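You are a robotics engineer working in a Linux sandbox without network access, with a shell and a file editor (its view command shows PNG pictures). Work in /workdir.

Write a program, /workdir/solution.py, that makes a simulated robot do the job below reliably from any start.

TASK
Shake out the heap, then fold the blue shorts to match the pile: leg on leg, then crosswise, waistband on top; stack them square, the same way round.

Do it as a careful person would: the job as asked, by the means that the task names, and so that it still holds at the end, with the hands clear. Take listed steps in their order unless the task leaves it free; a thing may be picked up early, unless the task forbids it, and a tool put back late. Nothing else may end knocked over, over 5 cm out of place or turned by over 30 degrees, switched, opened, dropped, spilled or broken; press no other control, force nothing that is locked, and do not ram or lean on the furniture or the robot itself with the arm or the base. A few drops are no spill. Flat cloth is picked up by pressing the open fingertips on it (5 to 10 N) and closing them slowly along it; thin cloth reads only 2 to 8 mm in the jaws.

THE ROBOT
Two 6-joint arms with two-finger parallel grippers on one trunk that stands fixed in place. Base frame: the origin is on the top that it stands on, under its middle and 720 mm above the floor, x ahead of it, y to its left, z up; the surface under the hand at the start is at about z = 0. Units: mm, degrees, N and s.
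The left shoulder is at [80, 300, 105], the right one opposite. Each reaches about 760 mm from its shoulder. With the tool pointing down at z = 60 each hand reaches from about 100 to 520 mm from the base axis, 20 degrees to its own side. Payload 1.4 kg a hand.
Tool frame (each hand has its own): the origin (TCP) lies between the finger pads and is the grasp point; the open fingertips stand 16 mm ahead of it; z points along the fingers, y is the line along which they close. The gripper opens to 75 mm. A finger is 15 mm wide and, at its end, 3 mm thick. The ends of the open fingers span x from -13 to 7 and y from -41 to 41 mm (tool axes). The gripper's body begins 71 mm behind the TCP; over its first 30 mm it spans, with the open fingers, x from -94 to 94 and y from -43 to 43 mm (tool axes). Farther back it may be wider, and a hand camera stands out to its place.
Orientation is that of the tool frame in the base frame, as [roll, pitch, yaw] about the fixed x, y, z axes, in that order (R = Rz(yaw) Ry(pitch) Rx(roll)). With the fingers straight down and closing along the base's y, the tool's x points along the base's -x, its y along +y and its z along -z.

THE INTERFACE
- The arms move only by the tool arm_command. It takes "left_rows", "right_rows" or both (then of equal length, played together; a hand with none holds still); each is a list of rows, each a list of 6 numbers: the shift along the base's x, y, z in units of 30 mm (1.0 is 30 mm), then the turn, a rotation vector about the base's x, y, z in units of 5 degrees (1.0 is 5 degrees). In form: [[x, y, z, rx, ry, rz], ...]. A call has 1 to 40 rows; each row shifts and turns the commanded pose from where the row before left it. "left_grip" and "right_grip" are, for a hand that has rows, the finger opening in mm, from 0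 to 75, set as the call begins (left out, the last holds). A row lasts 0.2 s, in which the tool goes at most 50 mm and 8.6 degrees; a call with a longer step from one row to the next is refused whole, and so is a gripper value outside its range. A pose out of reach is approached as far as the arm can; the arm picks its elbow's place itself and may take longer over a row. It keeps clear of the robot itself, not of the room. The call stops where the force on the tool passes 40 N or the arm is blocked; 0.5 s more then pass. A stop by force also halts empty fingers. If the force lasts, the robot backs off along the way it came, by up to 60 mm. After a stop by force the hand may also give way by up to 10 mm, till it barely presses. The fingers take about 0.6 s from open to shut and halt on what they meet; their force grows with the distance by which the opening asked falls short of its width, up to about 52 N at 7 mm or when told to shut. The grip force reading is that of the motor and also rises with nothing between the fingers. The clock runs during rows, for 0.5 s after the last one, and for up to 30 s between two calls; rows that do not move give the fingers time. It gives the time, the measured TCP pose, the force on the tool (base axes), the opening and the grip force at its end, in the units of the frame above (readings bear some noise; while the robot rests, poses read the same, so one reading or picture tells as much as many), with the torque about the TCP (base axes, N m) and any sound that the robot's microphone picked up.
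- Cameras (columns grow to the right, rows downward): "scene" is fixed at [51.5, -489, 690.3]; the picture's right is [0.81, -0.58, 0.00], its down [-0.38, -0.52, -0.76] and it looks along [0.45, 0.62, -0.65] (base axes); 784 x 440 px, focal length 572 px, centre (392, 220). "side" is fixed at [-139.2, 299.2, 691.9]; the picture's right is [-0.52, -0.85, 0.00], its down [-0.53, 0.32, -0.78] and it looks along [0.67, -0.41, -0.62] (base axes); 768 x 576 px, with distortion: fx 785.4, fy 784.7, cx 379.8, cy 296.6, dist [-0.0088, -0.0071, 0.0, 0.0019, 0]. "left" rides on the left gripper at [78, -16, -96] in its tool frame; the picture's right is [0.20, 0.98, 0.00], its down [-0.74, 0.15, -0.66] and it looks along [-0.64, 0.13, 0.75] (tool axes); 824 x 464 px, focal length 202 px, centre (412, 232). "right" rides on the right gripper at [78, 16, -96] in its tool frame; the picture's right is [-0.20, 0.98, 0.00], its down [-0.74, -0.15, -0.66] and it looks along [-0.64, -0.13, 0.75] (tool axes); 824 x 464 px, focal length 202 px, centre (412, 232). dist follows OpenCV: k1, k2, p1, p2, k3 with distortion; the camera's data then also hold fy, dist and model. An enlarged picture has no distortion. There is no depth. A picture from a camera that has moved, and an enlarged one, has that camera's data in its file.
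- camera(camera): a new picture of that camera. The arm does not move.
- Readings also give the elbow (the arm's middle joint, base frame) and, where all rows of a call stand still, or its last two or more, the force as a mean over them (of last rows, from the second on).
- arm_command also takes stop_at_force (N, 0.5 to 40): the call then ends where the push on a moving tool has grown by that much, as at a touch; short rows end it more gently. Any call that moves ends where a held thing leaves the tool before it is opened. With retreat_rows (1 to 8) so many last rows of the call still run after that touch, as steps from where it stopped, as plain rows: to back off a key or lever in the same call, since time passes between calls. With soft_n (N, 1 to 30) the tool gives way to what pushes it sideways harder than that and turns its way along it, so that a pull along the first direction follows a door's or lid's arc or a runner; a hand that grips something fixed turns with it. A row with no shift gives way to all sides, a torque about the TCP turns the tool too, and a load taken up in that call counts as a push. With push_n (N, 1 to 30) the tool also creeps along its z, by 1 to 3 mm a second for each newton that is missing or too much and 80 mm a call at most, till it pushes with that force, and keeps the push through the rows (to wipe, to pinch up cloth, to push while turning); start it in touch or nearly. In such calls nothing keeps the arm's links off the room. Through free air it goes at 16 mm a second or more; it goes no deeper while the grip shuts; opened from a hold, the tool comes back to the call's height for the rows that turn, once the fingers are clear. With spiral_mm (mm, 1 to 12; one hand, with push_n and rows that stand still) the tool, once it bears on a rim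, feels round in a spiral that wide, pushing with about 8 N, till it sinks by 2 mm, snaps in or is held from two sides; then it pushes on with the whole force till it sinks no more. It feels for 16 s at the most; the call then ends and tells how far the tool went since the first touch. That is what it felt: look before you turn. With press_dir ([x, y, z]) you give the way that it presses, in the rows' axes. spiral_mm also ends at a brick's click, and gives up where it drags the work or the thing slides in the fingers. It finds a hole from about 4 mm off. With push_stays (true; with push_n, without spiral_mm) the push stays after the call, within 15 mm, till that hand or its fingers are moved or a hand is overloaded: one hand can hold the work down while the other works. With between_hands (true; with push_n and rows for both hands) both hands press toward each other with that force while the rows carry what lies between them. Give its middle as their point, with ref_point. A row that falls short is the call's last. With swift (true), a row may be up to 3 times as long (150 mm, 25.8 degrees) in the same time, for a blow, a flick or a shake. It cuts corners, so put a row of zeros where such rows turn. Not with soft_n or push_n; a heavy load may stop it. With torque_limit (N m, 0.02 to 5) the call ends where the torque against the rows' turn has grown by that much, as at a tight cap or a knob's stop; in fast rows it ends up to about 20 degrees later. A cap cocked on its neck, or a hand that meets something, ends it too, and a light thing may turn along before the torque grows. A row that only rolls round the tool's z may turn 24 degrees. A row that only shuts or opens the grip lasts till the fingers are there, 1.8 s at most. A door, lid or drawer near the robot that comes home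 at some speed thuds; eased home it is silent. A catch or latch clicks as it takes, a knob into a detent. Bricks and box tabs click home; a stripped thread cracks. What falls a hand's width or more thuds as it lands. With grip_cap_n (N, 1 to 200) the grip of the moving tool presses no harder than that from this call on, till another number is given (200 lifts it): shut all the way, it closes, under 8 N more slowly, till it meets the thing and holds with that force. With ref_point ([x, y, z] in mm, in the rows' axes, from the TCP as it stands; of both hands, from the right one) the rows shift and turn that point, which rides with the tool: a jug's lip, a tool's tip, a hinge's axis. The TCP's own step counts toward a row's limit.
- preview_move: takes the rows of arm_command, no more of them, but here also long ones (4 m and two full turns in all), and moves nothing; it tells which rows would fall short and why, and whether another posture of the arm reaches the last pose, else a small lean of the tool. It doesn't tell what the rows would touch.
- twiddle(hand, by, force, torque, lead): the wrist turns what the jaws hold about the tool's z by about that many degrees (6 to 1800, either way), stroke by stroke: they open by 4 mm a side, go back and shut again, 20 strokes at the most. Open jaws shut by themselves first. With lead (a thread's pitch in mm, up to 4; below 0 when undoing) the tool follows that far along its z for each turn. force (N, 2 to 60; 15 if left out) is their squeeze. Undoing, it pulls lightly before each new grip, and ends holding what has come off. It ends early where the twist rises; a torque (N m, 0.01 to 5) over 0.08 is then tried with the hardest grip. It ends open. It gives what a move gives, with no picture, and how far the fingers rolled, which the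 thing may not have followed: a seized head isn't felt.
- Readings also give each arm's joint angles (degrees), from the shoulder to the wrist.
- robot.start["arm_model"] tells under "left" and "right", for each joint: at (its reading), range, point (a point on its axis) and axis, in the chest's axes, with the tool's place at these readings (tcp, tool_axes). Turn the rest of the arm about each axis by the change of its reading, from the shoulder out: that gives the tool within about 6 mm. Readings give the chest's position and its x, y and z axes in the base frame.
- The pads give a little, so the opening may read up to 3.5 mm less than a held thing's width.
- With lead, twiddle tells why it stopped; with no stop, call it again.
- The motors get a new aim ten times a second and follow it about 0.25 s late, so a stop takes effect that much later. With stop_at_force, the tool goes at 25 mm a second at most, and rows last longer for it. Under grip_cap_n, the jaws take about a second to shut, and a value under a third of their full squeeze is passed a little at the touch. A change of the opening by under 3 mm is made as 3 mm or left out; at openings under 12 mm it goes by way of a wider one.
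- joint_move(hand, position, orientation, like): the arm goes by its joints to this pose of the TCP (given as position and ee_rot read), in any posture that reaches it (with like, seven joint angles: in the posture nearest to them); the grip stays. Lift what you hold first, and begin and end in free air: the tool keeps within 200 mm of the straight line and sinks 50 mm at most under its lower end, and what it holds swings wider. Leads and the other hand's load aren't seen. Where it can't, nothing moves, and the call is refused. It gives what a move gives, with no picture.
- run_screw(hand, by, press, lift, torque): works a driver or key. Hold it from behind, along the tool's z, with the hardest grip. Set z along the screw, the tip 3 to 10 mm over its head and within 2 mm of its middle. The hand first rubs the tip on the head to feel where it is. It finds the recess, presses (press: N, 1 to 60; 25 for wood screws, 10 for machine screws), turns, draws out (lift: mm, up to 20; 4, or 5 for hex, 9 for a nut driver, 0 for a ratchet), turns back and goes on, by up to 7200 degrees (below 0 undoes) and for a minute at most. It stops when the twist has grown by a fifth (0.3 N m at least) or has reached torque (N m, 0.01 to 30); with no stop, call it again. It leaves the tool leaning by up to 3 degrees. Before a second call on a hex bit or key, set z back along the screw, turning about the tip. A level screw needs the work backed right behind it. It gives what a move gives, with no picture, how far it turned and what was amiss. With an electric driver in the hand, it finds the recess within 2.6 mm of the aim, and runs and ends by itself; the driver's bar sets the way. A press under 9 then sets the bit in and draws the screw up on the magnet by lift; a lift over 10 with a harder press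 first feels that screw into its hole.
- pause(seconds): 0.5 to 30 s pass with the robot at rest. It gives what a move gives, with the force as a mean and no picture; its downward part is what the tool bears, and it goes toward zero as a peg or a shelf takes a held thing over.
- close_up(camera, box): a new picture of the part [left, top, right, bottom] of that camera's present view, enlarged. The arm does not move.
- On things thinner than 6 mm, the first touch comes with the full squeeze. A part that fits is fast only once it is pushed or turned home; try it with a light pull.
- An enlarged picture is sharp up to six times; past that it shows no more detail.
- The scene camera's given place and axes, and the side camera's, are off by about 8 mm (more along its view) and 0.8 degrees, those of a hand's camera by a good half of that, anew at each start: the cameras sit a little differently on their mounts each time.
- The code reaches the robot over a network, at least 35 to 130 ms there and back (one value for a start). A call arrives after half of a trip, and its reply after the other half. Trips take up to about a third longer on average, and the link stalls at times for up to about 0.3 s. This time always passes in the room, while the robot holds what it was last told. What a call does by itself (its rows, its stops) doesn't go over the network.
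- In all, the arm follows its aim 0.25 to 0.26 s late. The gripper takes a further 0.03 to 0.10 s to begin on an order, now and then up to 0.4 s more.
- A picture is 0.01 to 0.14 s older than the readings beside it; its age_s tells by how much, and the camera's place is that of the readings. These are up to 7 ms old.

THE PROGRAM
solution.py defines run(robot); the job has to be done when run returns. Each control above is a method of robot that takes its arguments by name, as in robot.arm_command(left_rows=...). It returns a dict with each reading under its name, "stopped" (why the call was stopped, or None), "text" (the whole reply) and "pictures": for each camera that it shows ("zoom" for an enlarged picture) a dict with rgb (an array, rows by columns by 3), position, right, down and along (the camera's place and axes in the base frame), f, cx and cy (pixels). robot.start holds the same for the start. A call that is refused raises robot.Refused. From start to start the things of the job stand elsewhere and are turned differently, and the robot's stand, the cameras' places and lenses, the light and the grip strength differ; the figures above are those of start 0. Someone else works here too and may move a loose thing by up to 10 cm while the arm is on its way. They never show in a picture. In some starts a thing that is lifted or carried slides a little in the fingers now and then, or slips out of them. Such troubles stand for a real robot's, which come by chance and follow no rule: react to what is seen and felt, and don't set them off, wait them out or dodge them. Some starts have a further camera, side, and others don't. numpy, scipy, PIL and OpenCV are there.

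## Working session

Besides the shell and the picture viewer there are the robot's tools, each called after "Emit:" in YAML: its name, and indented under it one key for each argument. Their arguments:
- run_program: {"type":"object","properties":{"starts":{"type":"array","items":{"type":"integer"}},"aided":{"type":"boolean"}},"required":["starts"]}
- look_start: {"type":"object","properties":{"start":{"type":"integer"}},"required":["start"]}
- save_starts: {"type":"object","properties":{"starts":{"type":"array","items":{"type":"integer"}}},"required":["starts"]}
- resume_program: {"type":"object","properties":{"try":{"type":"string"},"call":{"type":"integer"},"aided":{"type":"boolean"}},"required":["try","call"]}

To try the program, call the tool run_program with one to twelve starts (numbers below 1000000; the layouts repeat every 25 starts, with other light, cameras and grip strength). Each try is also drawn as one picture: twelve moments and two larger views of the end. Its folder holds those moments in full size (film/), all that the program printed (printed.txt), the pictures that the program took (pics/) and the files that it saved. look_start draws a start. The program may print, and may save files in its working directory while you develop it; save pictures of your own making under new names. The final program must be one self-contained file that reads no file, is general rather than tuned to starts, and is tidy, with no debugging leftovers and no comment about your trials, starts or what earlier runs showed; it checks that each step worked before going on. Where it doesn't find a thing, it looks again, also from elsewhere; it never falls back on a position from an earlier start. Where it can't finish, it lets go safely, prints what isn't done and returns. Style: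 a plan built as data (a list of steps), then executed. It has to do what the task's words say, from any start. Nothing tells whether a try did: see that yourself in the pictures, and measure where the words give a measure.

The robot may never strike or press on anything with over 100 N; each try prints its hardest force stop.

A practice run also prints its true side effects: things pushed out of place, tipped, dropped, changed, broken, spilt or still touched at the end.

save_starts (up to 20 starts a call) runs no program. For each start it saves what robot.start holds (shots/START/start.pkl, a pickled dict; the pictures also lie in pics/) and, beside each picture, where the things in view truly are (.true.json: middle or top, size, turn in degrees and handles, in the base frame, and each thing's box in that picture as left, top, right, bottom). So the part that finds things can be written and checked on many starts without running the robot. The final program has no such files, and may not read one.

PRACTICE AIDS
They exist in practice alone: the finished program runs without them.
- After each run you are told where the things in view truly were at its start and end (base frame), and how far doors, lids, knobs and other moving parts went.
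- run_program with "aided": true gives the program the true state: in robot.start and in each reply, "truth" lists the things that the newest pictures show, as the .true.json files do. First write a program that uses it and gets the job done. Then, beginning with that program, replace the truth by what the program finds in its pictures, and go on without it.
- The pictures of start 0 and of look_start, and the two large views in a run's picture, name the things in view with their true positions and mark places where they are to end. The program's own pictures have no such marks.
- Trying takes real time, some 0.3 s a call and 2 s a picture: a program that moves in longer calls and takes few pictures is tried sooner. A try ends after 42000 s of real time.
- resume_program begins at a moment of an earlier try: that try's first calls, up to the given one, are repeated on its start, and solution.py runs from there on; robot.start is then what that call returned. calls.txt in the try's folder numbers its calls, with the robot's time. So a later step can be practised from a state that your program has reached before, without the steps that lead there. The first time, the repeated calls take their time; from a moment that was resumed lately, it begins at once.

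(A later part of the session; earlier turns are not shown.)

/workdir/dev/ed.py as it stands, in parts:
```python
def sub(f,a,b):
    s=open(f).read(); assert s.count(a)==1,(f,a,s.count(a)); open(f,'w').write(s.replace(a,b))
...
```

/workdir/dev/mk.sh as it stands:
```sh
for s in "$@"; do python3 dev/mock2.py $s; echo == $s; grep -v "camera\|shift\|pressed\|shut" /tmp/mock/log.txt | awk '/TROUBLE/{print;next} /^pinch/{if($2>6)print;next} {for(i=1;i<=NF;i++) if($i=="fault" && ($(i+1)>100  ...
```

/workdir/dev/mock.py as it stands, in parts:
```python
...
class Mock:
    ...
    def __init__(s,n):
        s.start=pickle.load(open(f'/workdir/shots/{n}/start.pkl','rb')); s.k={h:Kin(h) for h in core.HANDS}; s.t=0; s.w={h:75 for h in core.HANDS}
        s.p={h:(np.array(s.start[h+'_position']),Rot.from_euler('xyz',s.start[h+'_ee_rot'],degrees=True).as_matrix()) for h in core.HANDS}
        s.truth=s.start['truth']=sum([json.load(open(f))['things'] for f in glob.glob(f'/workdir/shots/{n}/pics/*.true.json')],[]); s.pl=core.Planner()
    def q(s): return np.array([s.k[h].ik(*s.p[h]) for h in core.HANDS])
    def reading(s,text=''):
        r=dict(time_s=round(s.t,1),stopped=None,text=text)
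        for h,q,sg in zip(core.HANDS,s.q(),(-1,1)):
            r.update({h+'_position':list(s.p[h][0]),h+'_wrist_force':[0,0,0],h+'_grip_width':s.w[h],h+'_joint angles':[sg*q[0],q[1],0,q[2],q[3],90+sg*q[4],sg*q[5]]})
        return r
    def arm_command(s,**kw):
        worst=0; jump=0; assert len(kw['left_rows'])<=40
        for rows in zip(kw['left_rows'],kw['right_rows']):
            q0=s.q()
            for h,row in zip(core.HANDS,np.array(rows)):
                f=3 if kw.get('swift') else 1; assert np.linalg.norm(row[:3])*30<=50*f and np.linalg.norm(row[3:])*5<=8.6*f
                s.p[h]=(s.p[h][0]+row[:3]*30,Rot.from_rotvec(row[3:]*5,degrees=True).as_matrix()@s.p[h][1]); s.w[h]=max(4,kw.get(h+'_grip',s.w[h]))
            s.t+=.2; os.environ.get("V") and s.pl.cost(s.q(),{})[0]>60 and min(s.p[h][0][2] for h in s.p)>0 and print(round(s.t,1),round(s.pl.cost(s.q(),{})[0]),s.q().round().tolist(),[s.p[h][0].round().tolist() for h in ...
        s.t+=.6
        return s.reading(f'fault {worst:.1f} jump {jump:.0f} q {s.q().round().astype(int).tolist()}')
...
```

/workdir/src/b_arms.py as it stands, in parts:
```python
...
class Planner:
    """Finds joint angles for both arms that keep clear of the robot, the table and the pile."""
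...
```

```bash
cd /workdir && cat src/f_shapes.py src/g_hands.py src/h_job.py
```

```text
# ---------------------------------------------------------------------------- the shorts' shapes

WAIST = 370.0  # the width of the flat waistband
# Outlines from the middle of the waistband: along the centre fold, then to the left of it.
HALVED = np.array([[0, 0], [290, 0], [470, 40], [470, 285], [275, 268], [45, 192], [0, 190]])
FOLDED = np.array([[0, 0], [268, 0], [268, 266], [70, 286], [70, 205], [45, 192], [0, 190]])


@dataclass
class Frame:
    origin: np.ndarray
    angle: float

    def place(self, local):
        return self.origin + np.asarray(local) @ along(self.angle + np.array([0, 90]))

    def local(self, points):
        return (points[..., :2] - self.origin) @ along(self.angle + np.array([0, 90])).T


def filled(grid, polygon):
    cells = np.rint(grid.cells(polygon)[:, ::-1] * 16).astype(np.int32)
    return cv2.fillPoly(np.zeros(grid.shape, np.uint8), [cells], 1, shift=4) > 0


def fit(view, shape, angles=range(0, 360, 30)):
    """The frame that lays a shape on the cloth of a view, and the share that they overlap."""
    moments = cv2.moments(np.float32(shape))
    middle = np.array([moments["m10"], moments["m01"]]) / moments["m00"]
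    sides = np.roll(shape, -1, 0) - shape
    normals, fits = along(heading(sides) - 90), []
    for angle in angles:
        frame = Frame(view.points.mean(0) - Frame(0, angle).place(middle), angle)
        for scale in (60, 40, 30, 20, 15, 10, 7, 5, 5, 5):
            line = frame.local(view.outline[::3])
            t = np.clip(((line[:, None] - shape) * sides).sum(-1) / norm(sides) ** 2, 0, 1)
            gaps = norm(line[:, None] - shape - t[..., None] * sides)
            normal, weight = normals[gaps.argmin(1)], 1 / (1 + (gaps.min(1) / scale) ** 2)
            off = ((line - shape[gaps.argmin(1)]) * normal).sum(1)
            slope = np.c_[normal, line[:, 0] * normal[:, 1] - line[:, 1] * normal[:, 0]]
            step = np.linalg.lstsq(slope * weight[:, None], off * weight, rcond=None)[0]
            frame = Frame(frame.place(step[:2]), wrap(frame.angle + np.degrees(step[2])))
        mask = filled(view.grid, frame.place(shape))
        fits.append((frame, (mask & view.cloth).sum() / (mask | view.cloth).sum()))
    return max(fits, key=lambda pair: pair[1])


def depths(line):
    """How far inside its hull each point of an outline lies."""
    hull = cv2.convexHull(np.float32(line))
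    return np.array([cv2.pointPolygonTest(hull, tuple(p), True) for p in line])


def heap_holds(view):
    """The corner that juts farthest out of a heap, and the tip of the next pleat on its left.

    Each is given as a point of the outline and the direction out of the heap there.
    """
    depth, found = depths(view.outline), []
    for tip, outward, _ in view.corners():
        order = (norm(view.outline - tip).argmin() - np.arange(len(depth))) % len(depth)
        notches = depth[order] - depth[order[0]]
        pleat = view.outline[np.roll(order, -notches[:35].argmax())]
        bulge = pleat[:50] @ along(heading(pleat[50] - pleat[0]) + 90)
        edge = pleat[:50][bulge > bulge.max() - 2].mean(0), along(heading(pleat[47] - pleat[34]) + 90)
        found.append((min(notches[:35].max(), notches[-35:].max()), (tip, outward), edge))
    if not found:
        raise Trouble("the heap shows no corner")
    return max(found, key=lambda holds: holds[0])[1:]


def waist_corners(view, frame):
    """The left and the right end of the waistband, in a frame along the legs."""
    line = frame.local(view.outline)
    return view.outline[(line @ [[-1, -1], [0.8, -0.8]]).argmax(0)]


def waist_middle(view, left, right):
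    """The middle of the waistband's edge, and how clearly the centre seam shows beyond it.

    As far as an end of the waistband may be tucked in, the seam tells where its middle is.
    """
    waist = Frame((left + right) / 2, heading(left - right) - 90)
    line = waist.local(view.outline)
    line = line[line[:, 0] < 70]
    sides = np.arange(-70, 71)
    edge = np.c_[line[abs(line[:, 1:] - sides).argmin(0), 0], sides]
    grid = Grid(waist.place([90, 0]), 100, 1.0, waist.angle)
    ways = np.arange(8, 80, 2)[:, None, None] * along(np.arange(-12, 13)) + [42, 0]
    seams = grid.read(view.lines(grid), waist.place(edge[:, None, None] + ways))
    clearness = np.percentile(seams, 30, axis=1).max(1)
    best = (np.sqrt(clearness) / (1 + (sides / 50) ** 2)).argmax()
    tucked = max(0, int(WAIST - norm(left - right)) // 2)
    return waist.place(edge[np.clip(best, 70 - tucked, 70 + tucked)]), clearness[best]


def inner_hem_corners(view, frame):
    """The left and the right leg's corner at the gap between them, in a frame along the legs."""
    line = frame.local(view.outline)
    depth = depths(line)
    hems = (line[:, 0] > 280) & (abs(line[:, 1]) < 80)
    if not hems.any():
        raise Trouble("the legs do not lie out")
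    if depth[hems].max() > 70:
        line = np.roll(line, -(depth * hems).argmax(), 0)
        left, right = line[:120], line[-120:]
        return left[(left @ [1, -0.8]).argmax()], right[(right @ [1, 0.8]).argmax()]
    ends = line[hems]
    ways = np.arange(10, 80, 2)[:, None, None] * along(np.arange(156, 205, 2))
    seams = view.creases(frame.place(ends[:, None, None] + ways))
    clearness = np.percentile(seams, 35, axis=1).max(1) / (1 + (ends[:, 1] / 40) ** 2)
    return (ends[clearness.argmax()],) * 2


# ---------------------------------------------------------------------------- handling cloth

@dataclass
class Pinch:
    point: np.ndarray
    ridge: float           # heading of the ridge that the jaws are to raise
    opening: float
    turn: float = 0.0      # by how much the hand will turn afterwards
    lean: tuple = (0, 0)
    least: float = 1.5     # what the jaws read at least when they have all the layers


def moved(aims, shift):
    return {h: replace(aim, point=aim.point + shift) for h, aim in aims.items()}


def drawn_back(aims, height):
    return {h: replace(aim, point=aim.point - height * at(aim.lean, -1)) for h, aim in aims.items()}


class Hands:
    """Pinches, carries, shakes and lets go of cloth."""

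    def __init__(self, arms, eyes):
        self.arms, self.eyes, self.planner = arms, eyes, arms.planner
        self.held = {}   # for each hand that holds cloth, where in the view it took it
        self.twist = {}  # each hand's yaw against the line from the right hand to the left one

    def stance(self, pinches):
        """The cost, the posture and the aims of the best way to make these pinches."""
        kept = {h: self.arms.aim(h) for h in self.held if h not in pinches}
        rest = np.array([self.arms.q[h] if h in kept else PARKED[h] for h in (0, 1)])
        ways = []
        for tilt, *flips in itertools.product((0, 35), *[(0, 180)] * len(pinches)):
            aims = {h: Aim(at(p.point, 0), wrap(p.ridge + flip), 1, p.lean)
                    for (h, p), flip in zip(pinches.items(), flips)}
            q = self.planner.solve(self.planner.afresh(rest, aims, tilt), {**aims, **kept}, rest)
            faults, wishes = self.planner.cost(q, aims)
            rolls = sum(((q[h, 5] - p.turn / 2) / 60) ** 2 for h, p in pinches.items())
            ways.append((5 * faults + wishes + rolls, q, aims, kept))
        return min(ways, key=lambda way: way[0])

    def pinch(self, view, pinches, lift=40):
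        arms = self.arms
        cost, q, aims, kept = self.stance(pinches)
        log("pinch", round(cost, 1), q.round().tolist(), {h: (a.point.round(), round(a.yaw), round(facing(arms.body(q)[1][h]))) for h, a in aims.items()})
        if cost > 150:
            raise Trouble("the cloth is out of reach")
        arms.travel(self.planner.solve(q, {**kept, **drawn_back(aims, 55)}),
                    {h: float(p.opening) for h, p in pinches.items()})
        for h, p in pinches.items():
            shift, misfit = shift_seen(self.eyes.take(h), view, p.point)
            log("shift", h, shift, round(float(misfit), 3))
            if misfit > 0.22:
                raise Trouble("the cloth no longer lies where it was seen")
        arms.carry([{**kept, **drawn_back(aims, 25)}], 25, keep_bias=True)
        arms.settle(aims, 2, 2)
        thin, pressed = aims, 0
        for force in self.V["forces"]:
            if pressed:
                arms.wait(1, {h: float(pinches[h].opening) for h in thin})
            arms.press(thin, force - pressed)
            log("pressed", {h: arms.tips()[h] - aims[h].point for h in thin})
            self.shut({h: pinches[h].opening for h in thin})
            log("TRY", force, {h: (pinches[h].least, round(pinches[h].opening), arms.width(h), arms.tips()[h] - aims[h].point) for h in thin})
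            for h in thin: self.eyes.take(h) if pinches[h].least > 2 else 0  # log
            thin, pressed = {h: aims[h] for h in thin if arms.width(h) < pinches[h].least}, force
            if not thin:
                break
        for h, aim in aims.items():
            aim.point = at(arms.tips()[h], lift)
            self.held[h] = aim.point[:2]
        self.carry([{**kept, **aims}], 30)
        tips = arms.tips()
        self.twist = {h: arms.aim(h).yaw - heading(tips[0] - tips[1]) for h in (0, 1)}

    def shut(self, openings):
        arms, mode = self.arms, self.V["shut"]
        if mode == "steps":
            for part in (0.75, 0.5, 0.27):
                arms.wait(1, {h: max(12.0, part * opening) for h, opening in openings.items()})
        elif mode != "fast":
            arms.wait(1, dict.fromkeys(openings, 0), grip_cap_n=mode)
        arms.wait(1, dict.fromkeys(openings, 0), grip_cap_n=200)

    def check(self):
        for h in self.held:
            if not 0.8 < self.arms.width(h) < 40:
                raise Trouble(f"the {HANDS[h]} hand holds no cloth")

    def carry(self, stops, step=40):
        self.arms.carry(stops, step)
        self.check()

    def span(self):
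        return norm(np.subtract(*self.arms.tips()))

    def both(self, middle, span, angle=90.0, lean=(0, 0)):
        """Aims for both hands, the left one lying at that heading from the right one."""
        half = at(along(angle) * span / 2, 0)
        return {h: Aim(middle + side * half, self.twist[h] + angle, lean=lean)
                for h, side in enumerate((1, -1))}

    def shake(self, aims, times, stroke):
        top = self.arms.q
        low = self.planner.solve(top, moved(aims, stroke), rounds=15)
        self.arms.play([low, low, top, top] * times, swift=True)
        self.check()

    def release(self, opening=45, strokes=None):
        """Opens the jaws and lifts them, after a stroke that smooths out what they gathered."""
        aims, self.held = {h: self.arms.aim(h) for h in self.held}, {}
        if aims:
            self.arms.wait(1, dict.fromkeys(aims, opening))
            for h, stroke in enumerate(strokes or []):
                aims[h].point = aims[h].point + stroke
            self.arms.carry([aims, moved(aims, 65 * UP)], keep_bias=True)


# ---------------------------------------------------------------------------- the job

FOLD = 268.0   # from the waistband's edge to where the crosswise fold is held


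class Job:
    """The steps of the job. Each ends with a look at the shorts, to see that it worked."""

    def __init__(self, robot):
        self.arms = Arms(robot)
        self.eyes = Eyes(robot, self.arms)
        self.hands = Hands(self.arms, self.eyes)
        self.pile = self.desk = self.grid = self.barred = self.view = None

    def survey(self):
        pictures = self.eyes.survey()
        self.pile, overlap = fit(View(Grid((250, -100), (500, 700), 3.0), pictures, 40), FOLDED)
        log("pile", self.pile, overlap)
        middle = self.pile.place([136, 145])
        self.arms.planner.bumps[2:] = [(middle, 180, 45)]
        self.desk = Frame(np.array([0, middle[1] + 410]), 0)
        self.far = middle[0] + 210
        self.grid = Grid(self.desk.place([400, 0]), (340, 360), 2.0)
        self.barred = grown(filled(self.grid, self.pile.place(FOLDED)), 14)
        self.see(pictures[-2:])

    def see(self, pictures):
        line = View(self.grid, pictures, barred=self.barred).outline
        box = np.array([at(point, z) for point in line[::5] for z in (0, 40)])
        self.view = View(self.grid, [self.eyes.enlarged(p, box) for p in pictures],
                         barred=self.barred)

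    def look(self):
        self.see(self.eyes.look(LOOKS[0]))

    def shake_and_lay(self, span, way):
        """Shakes the shorts between the hands, and lays them down along a way of (x, z)."""
        hands, y = self.hands, self.desk.origin[1]
        top = hands.both([400, y, 570], span)
        hands.carry([hands.both([330, self.arms.tips()[:, 1].mean(), 300],
                                (hands.span() + span) / 2), top], 60)
        hands.shake(top, 3, (50, 0, -90))
        log("span", hands.span())
        span = min(span, hands.span() + 12)
        hands.carry([hands.both([x, y, z], span) for x, z in [(620, 470), (480, 370), *way]], 45)

    def shake_out(self):
        (corner, outward), (pleat, forth) = heap_holds(self.view)
        self.draw("heap", [corner, pleat])  # log
        self.hands.pinch(self.view, {0: Pinch(pleat - 12 * forth, heading(forth), 38,
                                              lean=-0.35 * forth)}, lift=12)
        aside = self.arms.aim(0).point + at(40 * along(heading(forth) - 50), 0)
        self.hands.carry([{0: replace(self.arms.aim(0), point=aside, lean=(0, -0.4))}], 30)
        self.hands.pinch(self.view, {1: Pinch(corner - 18 * outward, heading(outward), 50,
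                                              lean=-0.3 * outward)})
        self.hands.twist = {h: np.clip(wrap(self.arms.aim(h).yaw), -60, 60) - 90 for h in (0, 1)}
        self.shake_and_lay(300, [(330, 190), (250, 70), (200, 14)])
        left = self.arms.aim(0)
        self.hands.carry([{0: replace(left, point=left.point + [10, -self.V["peel"], 0])}])
        self.hands.release()
        self.look()

    def spread(self, corners=None):
        corners = waist_corners(self.view, self.desk) if corners is None else corners
        ridge, ahead, inward = self.V["corner"]
        self.hands.pinch(self.view, {h: Pinch(corners[h] + [ahead, -inward * side], -ridge * side, 40)
                                     for h, side in enumerate((1, -1))})
        self.shake_and_lay(380, [(330, 300), (240, 285), (250, 245), (345, 160), (205, 25), (175, 14)])
        self.hands.release()
        self.look()

    def pair_legs(self):
        left, right = self.desk.place(inner_hem_corners(self.view, self.desk))
        log("I", left, right)
        if abs(left - right)[0] < 18 and norm(left - right) < 45:
            return
        self.hands.pinch(self.view, {0: Pinch(left + [-14, 10], -20, 40)}, lift=20)
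        goal = self.arms.aim(0).point + at(right - left + [0, 20], -8)
        self.hands.carry([{0: replace(self.arms.aim(0), point=goal)}])
        self.arms.settle([0], 4, 1)
        self.hands.release(30)
        self.look()

    def fold_lengthwise(self, inset=35):
        hands = self.hands
        ends = waist_corners(self.view, self.desk)
        middle, clearness = waist_middle(self.view, *ends)
        left, right = self.desk.place(inner_hem_corners(self.view, self.desk))
        self.draw("MI", [middle, left, right])  # log
        jaws = left - right + [0, 46]
        hands.pinch(self.view, {
            0: Pinch(middle + [inset, 0], 0, self.V["open"], -90, least=3.5),
            1: Pinch((left + right) / 2 - [20, 0], heading(jaws) - 90, min(75, norm(jaws)), -80,
                     least=3.5)})
        tips, y = self.arms.tips(), self.desk.origin[1] + 25
        span = 470 - inset - 20 + 12
        top = hands.both([390, y, 390], span)
        hands.carry([hands.both([370, tips[:, 1].mean(), 200], hands.span() + 50,
                                heading(tips[0] - tips[1]) % 360 - 25),
                     hands.both([380, y, 330], span - 35, 120), top], 50)
        hands.shake(top, 2, (30, 0, -60))
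        log("span", hands.span())
        span = min(span, hands.span() + 15)
        for c in (0, 1): self.eyes.take(c)  # log
        lane = Frame(self.desk.place([np.clip(self.far - 320, 215, 250), -15]), 12)
        hands.carry([hands.both(at(lane.place([x, 0]), z), span, 102, (0.8, 0.1))
                     for x, z in [(390, 300), (390, 150), (90, 100), (0, 14)]], 45)
        hands.release(25, [(-35, -7, 8)] * 2)
        self.look()

    def fold_onto_pile(self):
        hands, pile = self.hands, self.pile
        shorts, overlap = fit(self.view, HALVED, [-78])
        cloth = shorts.local(self.view.points)
        row = cloth[abs(cloth[:, 0] - FOLD) < 10, 1]
        ends = shorts.place([[FOLD, row.max() - 24], [FOLD, row.min() + 18]])
        log("halved", shorts, overlap, row.min(), row.max())
        self.draw(f"half{overlap * 100:.0f}", ends, [shorts.place(HALVED)])  # log
        if overlap < 0.7:
            raise Trouble("the legs do not lie on each other")
        hands.pinch(self.view, {h: Pinch(ends[h], shorts.angle, self.V["open"], 80, least=6.5)
                                for h in (0, 1)})
        grips = shorts.local(np.array([hands.held[0], hands.held[1]]))
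        log("grips", grips)
        (length, side), span = grips.mean(0) - [0.4 * self.V["open"], 8], norm(grips[0] - grips[1])
        angle = heading(grips[0] - grips[1])

        def over_pile(ahead, z):
            return hands.both(at(pile.place([ahead, side]), z), span, pile.angle + angle)

        first = next(s for s in range(-15, 200, 5)
                     if norm(pile.place([s, grips[1, 1]]) - BASES[1, :2]) > 178)
        top = hands.both(at(ends.mean(0), 340), span, shorts.angle + angle + 10)
        hands.carry([top], 50)
        if self.V["shake"]:
            hands.shake(top, 2, (0, 0, -50))
        hands.carry([hands.both(at(self.desk.place([300, -240]), length + 115), span, pile.angle + 70),
                     over_pile(first + 10, length + 95)], 45)
        for c in (0, 1): self.eyes.take(c)  # log
        hands.carry([over_pile(first, length + 50), over_pile(length - 45, 95),
                     over_pile(length, 56)], 30)
        self.arms.settle((0, 1), 3, 2)
        log("placed", pile.local(self.arms.tips()), self.arms.tips()[:, 2])
        for c in (0, 1): self.eyes.take(c)  # log
        hands.release(25, [at(self.V["brush"] * along(pile.angle), 6)] * 2)
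```

```bash
cd /workdir && cat solution.py dev/exp.py dev/spy.py dev/data.py dev/core.py dev/smoke.py dev/vs.py dev/pv.py dev/ed.py
```

```text
import sys; sys.path.insert(0,'/workdir/dev')
from exp import *
STARTS=[125,129,130,131,132,134,135,136,140,142,145,148]
def run(robot):
    k=STARTS.index(start_no()); j=Exp(robot)
    V=dict(shut=['fast','steps',7,25][k%4],open=[75,75,56][k%3],forces=(5,9,14,19),peel=[70,100][k//6],corner=[(90,10,8),(0,14,0)][k//2%2],shake=k//3%2,brush=[25,45][k%2]); log('VARIANT',V)
    j.V=j.hands.V=dict(V,shut=['fast',25][k%2],forces=(6,11))
    def attempt(f,*a):
        try: f(*a); return True
        except Trouble as t: log('TROUBLE',t); print(t); j.hands.release(); j.look()
    j.survey(); attempt(j.shake_out) or attempt(j.shake_out)
    for n in range(3):
        oc=j.oc()[:,:2]; ends=waist_corners(j.view,j.desk); j.draw(f'spread{n}',ends)
        if n and norm(oc[2]-oc[3])>[0,300,220][n] and oc[:2,0].min()>380: break
        if n==2: return
        if norm(ends[0]-oc[2])>50 or norm(ends[0]-oc[1])<150: ends[0]=j.view.outline[norm(j.view.outline-oc[2]).argmin()]; log('AID')
        attempt(j.spread,ends)
    attempt(j.pair_legs); j.V=j.hands.V=V
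    attempt(j.fold_lengthwise,float(np.clip(j.oc()[4,0]-waist_middle(j.view,*waist_corners(j.view,j.desk))[0][0]+15,30,70))) and attempt(j.fold_onto_pile) and j.end()
from core import *
from spy import *
def show(g,rgb): return np.ascontiguousarray(rgb[::-1,::-1,::-1])
def px(g,p): return (2*g.half-g.cells(p))[...,::-1].round().astype(np.int32)
class Exp(Job):
    def __init__(s,robot): s.r=Spy(robot); s.k=0; super().__init__(s.r)
    def draw(s,name,pts=(),polys=(),v=None):
        v=v or s.view; g=v.grid; A=[p.sample(g.raised(v.z)) for p in v.pictures]; w=np.array([ok*(1+(p.sort(g.raised(v.z))!=0))/(300+norm(g.points-p.place[:2])) for p,(c,ok) in zip(v.pictures,A)])
        im=show(g,np.choose(w.argmax(0)[...,None],[c for c,ok in A])*(w.max(0)>0)[...,None])
        for P in polys: cv2.polylines(im,[px(g,np.array(P))],True,(0,255,255),1)
        for p in pts: cv2.circle(im,tuple(int(c) for c in px(g,p)),2,(0,0,255),-1)
        if 'blue shorts' in s.r.truth:
            for i,p in enumerate(s.oc()): cv2.putText(im,'0123n'[i],tuple(int(c) for c in px(g,p)+[-3,4]),0,.35,(255,255,255),1)
        cv2.putText(im,f'{start_no()} {name} #{s.r.n}',(3,16),0,.55,(0,255,255),2); cv2.imwrite(f'v{s.k:02d}_{name}.jpg',im); s.k+=1
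        pickle.dump((s.r.n,g.middle,g.half*g.cell,v.z,[(p.place,p.axes) for p in v.pictures]),open(f'v{s.k-1:02d}_{name}.pkl','wb'))
    def oc(s): t=s.r.truth['blue shorts']; return np.array(t['own_corners']+[t['neck']])
    def end(s):
        pics=s.eyes.look(LOOKS[2]); g=Grid(s.pile.place([136,145]),(204,216),1.2,s.pile.angle); v=View(g,[s.eyes.enlarged(pics[1],g.raised(50)[::20,::20].reshape(-1,3))],50); s.draw('end',[],[s.pile.place(FOLDED)],v); s.r.camera(camera='scene')
import time,pickle,os,numpy as np,builtins
np.set_printoptions(suppress=True,precision=1,linewidth=200)
def log(*a):
    with open('log.txt','a') as f: builtins.print(*a,file=f)
def start_no():
    try: return int(os.getcwd().split('start')[-1].split('_')[0])
    except ValueError: return int(os.environ.get('START',0))
class Spy:
    """logs every call; keeps the newest truth"""
    def __init__(s,robot):
        s.r=robot; s.start=robot.start; s.Refused=robot.Refused; s.n=0; s.t0=time.time(); s.truth={}; s.keep(robot.start); s.c0=time.process_time(); s.rec=open('calls.pkl','wb'); s.dump('start',{},robot.start)
    def dump(s,name,kw,r): pickle.dump((s.n,name,kw,{k:v for k,v in r.items() if k!='pictures'}),s.rec); s.rec.flush()
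    def keep(s,r):
        for t in r.get('truth') or []:
            if not(t['name']=='folded shorts' and t['centre'][2]<25): s.truth[t['name']]=t
    def __getattr__(s,name):
        def call(**kw):
            cpu=time.process_time()-s.c0
            r=getattr(s.r,name)(**kw); s.n+=1; s.keep(r); s.dump(name,kw,r)
            head=f"#{s.n} t={r.get('time_s')} real={time.time()-s.t0:.0f} cpu={cpu:.2f}"
            if name in('camera','close_up'):
                log(head,name,*kw.values(),*[(np.array(t['own_corners']+[t['neck']]).astype(int).tolist(),t['lies_open'],t['top_z']) for t in r.get('truth') or [] if t['name']=='blue shorts' and 'neck' in t])
            else:
                extra=[l for l in r['text'].split('\n') if l and not l.startswith(('time_s','left_','right_','chest','left joints','right joints'))]
                log(head,len(kw.get('left_rows',[])),{k:v for k,v in kw.items() if 'rows' not in k} or '',*[f"{h[0].upper()}{np.array(r[h+'_position']).round()} F{np.array(r[h+'_wrist_force']).round()} w{r[h+'_grip_width']}/{r[h+'_gripper_force']:.0f}" for h in('left','right')],'n%s'%np.int32(s.truth.get('blue shorts',{}).get('neck',[])),'STOP '+str(r['stopped']) if r['stopped'] else '',*extra)
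            s.c0=time.process_time()
            return r
        return call
import sys,os,time; sys.path.insert(0,'/workdir/dev')
from tops import *; from core import *
np.set_printoptions(suppress=True,precision=1,linewidth=200)
class Run:
    def __init__(s,run,start):
        s.d=f'/workdir/runs/{run}_start{start}'; s.C=calls(s.d); s.start=start; s.marks=None; s.cache=pickle.load(open(s.d+'/errs.pkl','rb')) if os.path.exists(s.d+'/errs.pkl') else {}
        s.shots=[n for n,c in s.C.items() if c[1]=='camera' and c[2]['camera'] in HANDS]; s.zooms=[n for n,c in s.C.items() if c[1]=='close_up']; s.ref=[k for k in s.shots if k<s.zooms[0]]
    def q(s,n):
        r=[c[3] for k,c in s.C.items() if k<=n and 'left_joint angles' in c[3]][-1]; a=np.array([r[h+'_joint angles'] for h in HANDS]); return (np.delete(a,2,1)-[0,0,0,0,90,0])*[[-1,1,1,1,-1,-1],[1]*6]
    def raw0(s,n): return Picture(load(s.C[n][4]),HANDS.index(s.C[n][2]['camera']),s.q(n),s.q(0))
    def errors(s):
        if 'E' not in s.cache: s.survey()
        return s.cache['E']
    def body(s,n): return Body(s.q(0),s.errors()[:,:6])(s.q(n))
    def raw(s,n): p=s.raw0(n); return p.corrected(s.errors()[p.h].copy())
    def hovers(s):
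        out=[]; import re
        for l in open(s.d+'/log.txt'):
            if l.startswith('pinch'): pts={int(h):np.array(eval(p))[:2] for h,p in re.findall(r'(\d): \(array\((\[.*?\])',l)}
            if ' camera ' in l: n=int(l.split()[0][1:])
            if l.startswith('shift'): h=int(l.split()[1]); out.append((n,h,pts[h],l.strip()[8:]))
        return out
    def save(s): pickle.dump(s.cache,open(s.d+'/errs.pkl','wb'))
    def survey(s):
        P=[s.raw0(n) for n in s.ref]; E=np.zeros((2,12)); E[:,6:9]=[mount_error(P[h::2]) for h in(0,1)]; s.marks=[Landmarks(p.corrected(E[p.h].copy())) for p in P]
        if 'E' in s.cache:
            for n,p in zip(s.ref,P): p.corrected(s.cache[n])
        else: s.cache['E']=E+true_up(s.marks,lasting=LASTING); s.cache.update({n:p.errors for n,p in zip(s.ref,P)}); s.save()
    def pic(s,n):
        p=s.raw(n); m=max(k for k in s.shots if k<=n and s.C[k][2]['camera']==HANDS[p.h])
        if m not in s.cache:
            if not s.marks: s.survey()
            q=s.raw(m); true_up([Landmarks(q)],s.marks); s.cache[m]=q.errors; s.save()
        return p.corrected(s.cache[m])
    def truth(s,n,name='blue shorts'):
        for k in range(n,-1,-1):
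            for t in s.C[k][3].get('truth') or []:
                if t['name']==name and not(name=='folded shorts' and t['centre'][2]<25): return t
def show(g,rgb): return np.ascontiguousarray(rgb[::-1,::-1,::-1])
def px(g,p): return (2*g.half-g.cells(p))[...,::-1].round().astype(np.int32)
def mark(im,g,p,t,col=(0,0,255)): x,y=px(g,p); cv2.circle(im,(int(x),int(y)),2,col,-1); cv2.putText(im,t,(int(x)+3,int(y)),0,.6,col,2)
def poly(im,g,P,col=(0,255,255),closed=True): cv2.polylines(im,[px(g,np.array(P))],closed,col,1)
def rect(t): return np.array(t['centre'][:2])+np.array([[1,1],[1,-1],[-1,-1],[-1,1]])*t['size'][:2]/2@spin(2,t['yaw'])[:2,:2].T
def label(im,t): cv2.putText(im,t,(5,22),0,.7,(0,0,0),4); cv2.putText(im,t,(5,22),0,.7,(0,255,255),2); return im

def saved(run,start,name):
    """the views that the program drew"""
    R=Run(run,start); out=[]
    for f in sorted(glob.glob(f'{R.d}/v*_{name}*.pkl')):
        n,mid,half,z,poses=pickle.load(open(f,'rb'))[:5]; pics=[R.raw(k) for k in [k for k in R.zooms if k<=n][-len(poses):]]
        for p,c in zip(pics,poses): p.place,p.axes=c
        t=R.truth(7,'folded shorts'); g=Grid(mid,half,2.); v=View(g,pics,z,grown(filled(g,Frame(Frame(np.array(t['centre'][:2]),t['yaw']-90).place([-136,-145]),t['yaw']-90).place(FOLDED)),12)&(z<20)); v.n=n; v.R=R; out.append(v)
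    return out
import glob as _g
from spy import log
for _f in sorted(_g.glob('/workdir/src/*.py')): exec(compile(open(_f).read(),_f,'exec'))
# replays a run's first calls through the real survey
import sys; sys.path.insert(0,'/workdir/dev')
from data import *; import exp
R=Run(sys.argv[1],int(sys.argv[2]))
class Replay:
    Refused=Exception
    def __init__(s): s.start=R.C[0][3]; s.n=0
    def nxt(s,name):
        s.n=next(k for k in R.C if k>s.n and R.C[k][1]==name); return R.C[s.n]
    def arm_command(s,**k):
        m=next(k for k in R.C if k>s.n and R.C[k][1]=='camera'); r=dict([c[3] for k,c in R.C.items() if k<m and c[1]=='arm_command'][-1]); r['text']=''; return r
    def camera(s,camera): c=s.nxt('camera'); print(camera,c[2]); return dict(c[3],pictures={camera:load(c[4])})
    def close_up(s,camera,box): c=s.nxt('close_up'); print(box,c[2]); return dict(c[3],pictures={'zoom':load(c[4])})
t=time.time(); j=exp.Exp(Replay()); j.survey(); print(j.eyes.mounts,j.pile,time.time()-t); j.draw('heap',[p for p,_ in heap_holds(j.view)]); print(j.oc())
j.r.r.n=0; j.end()
# vs.py RUN cols width name[,name] [starts...] : sheet of the program's drawn views
import sys,glob,os; sys.path.insert(0,'/workdir/dev')
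from sheet import *
run,cols,w,names=sys.argv[1:5]; ds=[f'runs/{run}_start{s}' for s in sys.argv[5:]] or sorted(glob.glob(f'runs/{run}_*'),key=lambda d:int(d.split('start')[1].split('_')[0]))
if os.path.exists('view/a.jpg'): os.remove('view/a.jpg')
sheet([cv2.resize(cv2.imread(f),(361,341)) if int(w)<=361 else cv2.imread(f) for d in ds for f in sorted(glob.glob(d+'/v*.jpg')) if any(n in f.split('/')[-1] for n in names.split(','))],int(cols),int(w))
# pv.py RUN cols width start:call,call ... : crops of hand pictures near the fingers
import sys; sys.path.insert(0,'/workdir/dev')
from data import *; from sheet import *
run,cols,w=sys.argv[1:4]; ims=[]
for a in sys.argv[4:]:
    s,ns=a.split(':'); R=Run(run,int(s))
    for n in ns.split(','):
        full=n.endswith('f'); n=int(n.rstrip('f')); im=load(R.C[n][4])['rgb'][...,::-1]
        im=im if full else im[120:320,262:562]
        ims.append(label(cv2.resize(np.ascontiguousarray(im),(450,300),interpolation=cv2.INTER_CUBIC),f"{s} #{n} {R.C[n][2]['camera'][0]}"))
sheet(ims,int(cols),int(w))
def sub(f,a,b):
    s=open(f).read(); assert s.count(a)==1,(f,a,s.count(a)); open(f,'w').write(s.replace(a,b))
def between(f,a,b,new):
    s=open(f).read(); i=s.index(a); j=s.index(b,i) if b else len(s); open(f,'w').write(s[:i]+new+s[j:])
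```

```bash
cd /workdir && python3 - <<'E'
import sys; sys.path.insert(0,'dev')
from ed import *
sub('dev/mock.py','core.Planner()','core.Planner(core.skeleton)')
sub('dev/mock.py',"h+'_wrist_force':[0,0,0],","h+'_wrist_force':[0,0,0],h+'_gripper_force':0,")
sub('dev/mock.py',"max(4,kw","max(7,kw")
sub('dev/smoke.py',"j.eyes.mounts","j.eyes.errors")
E
time sh dev/mk.sh 125 2>&1 | tail -20
```

```text
== 125
real	0m12.270s
user	0m10.983s
sys	0m0.704s
```

```bash
cd /workdir; tail -5 /tmp/mock/log.txt | cut -c1-200; time sh dev/mk.sh 129 130 131 132 134 135 136 140 142 145 148 2>&1 | tail -40; mkdir -p /tmp/smoke; cd /tmp/smoke && python3 /workdir/dev/smoke.py 013 10 2>&1 | tail -25
```

```text
 [247.5   2.6]] [56.1 56.2]
#66 t=None real=10 cpu=0.00 camera left ([[454, 108, 1], [472, 237, 1], [370, 257, 5], [314, 117, 2], [407, 205, 1]], 0.18, 115.0) ([[454, 108, 1], [472, 237, 1], [370, 257, 5], [314, 117, 2], [407, 2
#67 t=None real=10 cpu=0.00 camera right ([[454, 108, 1], [472, 237, 1], [370, 257, 5], [314, 117, 2], [407, 205, 1]], 0.18, 115.0) ([[454, 108, 1], [472, 237, 1], [370, 257, 5], [314, 117, 2], [407, 
#68 t=116.8 real=10 cpu=0.00 1 {'left_grip': 25, 'right_grip': 25} L[ 520. -204.   67.] F[0 0 0] w25/0 R[ 555. -434.   72.] F[0 0 0] w25/0 n[175 111   0]  fault 0.0 jump 0 q [[-44, 67, 30, 37, -1, -81
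#69 t=118.4 real=10 cpu=0.03 5  L[ 544. -203.  137.] F[0 0 0] w25/0 R[ 578. -433.  143.] F[0 0 0] w25/0 n[175 111   0]  fault 0.0 jump 6 q [[-43, 62, 30, 35, -1, -101], [-10, 47, 37, 81, 1, -115]]
== 129
pinch 6.5 [[-60.0, 6.0, 123.0, 43.0, -8.0, -49.0], [44.0, 50.0, 59.0, 51.0, 14.0, 34.0]] {0: (array([196.,  52.,   0.]), 0, -10), 1: (array([456.,  52.,   0.]), 0, 7)}
== 130
== 131
pinch 6.3 [[-60.0, 5.0, 123.0, 43.0, -8.0, -50.0], [44.0, 51.0, 57.0, 52.0, 14.0, 35.0]] {0: (array([195.,  55.,   0.]), 0, -9), 1: (array([453.,  55.,   0.]), 0, 7)}
== 132
pinch 7.8 [[-60.0, 7.0, 122.0, 43.0, -7.0, -47.0], [44.0, 49.0, 60.0, 50.0, 14.0, 34.0]] {0: (array([194.,  48.,   0.]), 0, -13), 1: (array([453.,  48.,   0.]), 0, 7)}
== 134
== 135
== 136
== 140
== 142
pinch 6.4 [[-45.0, -17.0, 143.0, 44.0, -10.0, -45.0], [55.0, 67.0, 30.0, 53.0, 26.0, 38.0]] {0: (array([194., 166.,   0.]), 0, 0), 1: (array([454., 166.,   0.]), 0, 10)}
== 145
pinch 6.2 [[-47.0, -17.0, 143.0, 43.0, -10.0, -45.0], [55.0, 67.0, 30.0, 54.0, 25.0, 38.0]] {0: (array([194., 162.,   0.]), 0, -1), 1: (array([454., 162.,   0.]), 0, 10)}
== 148
#52 t=89.0 real=4 cpu=0.30 27 {'swift': True} L[204. 322.  30.]  w7/0 R[ 286. -103.   27.]  w7/0 n[175 126   0]  fault 1.4 jump 29 q [[-9, -24, 145, 55, -3, 51], [42, -17, 151, 14, 16, 104]]
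right {'camera': 'right'}
left {'camera': 'left'}
right {'camera': 'right'}
[493, 79, 641, 231] {'camera': 'left', 'box': [493, 80, 640, 231]}
[176, 22, 320, 160] {'camera': 'right', 'box': [176, 22, 320, 160]}
[[ 0.3  0.   0.  -0.5  2.3  3.1  2.9  3.5 -3.9  0.1  0.   0. ]
 [-0.1  0.  -0.   0.2  0.4 -2.7 -7.9  2.7  3.5  0.1 -0.  -0. ]] Frame(origin=array([ 319.7, -442.5]), angle=np.float64(2.054606343783803)) 3.931370258331299
[[476. 123.   1.]
 [512. 248.   1.]
 [414. 283.   5.]
 [339. 153.   2.]
 [443. 226.   1.]]
left {'camera': 'left'}
right {'camera': 'right'}
[72, 0, 392, 264] {'camera': 'left', 'box': [493, 80, 640, 231]}
Traceback (most recent call last):
  File "/workdir/dev/smoke.py", line 15, in <module>
    j.r.r.n=0; j.end()
               ~~~~~^^
  File "/workdir/dev/exp.py", line 18, in end
    pics=s.eyes.look(LOOKS[2]); g=Grid(s.pile.place([136,145]),(204,216),1.2,s.pile.angle); v=View(g,[s.eyes.enlarged(pics[1],g.raised(50)[::20,::20].reshape(-1,3))],50); s.draw('end',[],[s.pile.place(FOLDED)],v); s.r.camera(camera='scene')
                                                                                              ~~~~^^^^^^^^^^^^^^^^^^^^^^^^^^^^^^^^^^^^^^^^^^^^^^^^^^^^^^^^^^^^^^^^^^^^^^^
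  File "/workdir/src/c_pics.py", line 131, in __init__
    raise Trouble("no blue cloth is in view")
core.Trouble: no blue cloth is in view
real	1m18.724s
user	1m15.756s
sys	0m1.335s
```

```bash
cd /workdir && sed -i 's/max(7,kw/max(4,kw/' dev/mock.py && sh dev/mk.sh 129 && grep -c TRY /tmp/mock/log.txt && tail -2 /tmp/mock/log.txt | cut -c1-150
```

```text
== 129
pinch 6.5 [[-60.0, 6.0, 123.0, 43.0, -8.0, -49.0], [44.0, 50.0, 59.0, 51.0, 14.0, 34.0]] {0: (array([196.,  52.,   0.]), 0, -10), 1: (array([456.,  52.,   0.]), 0, 7)}
8
#101 t=140.4 real=6 cpu=0.00 1 {'left_grip': 25, 'right_grip': 25} L[ 491. -293.   64.] F[0 0 0] w25/0 R[ 557. -521.   72.] F[0 0 0] w25/0 n[175  51  
#102 t=142.2 real=6 cpu=0.05 6  L[ 536. -293.  131.] F[0 0 0] w25/0 R[ 598. -521.  142.] F[0 0 0] w25/0 n[175  51   0]  fault 0.1 jump 8 q [[-50, 72, 
```

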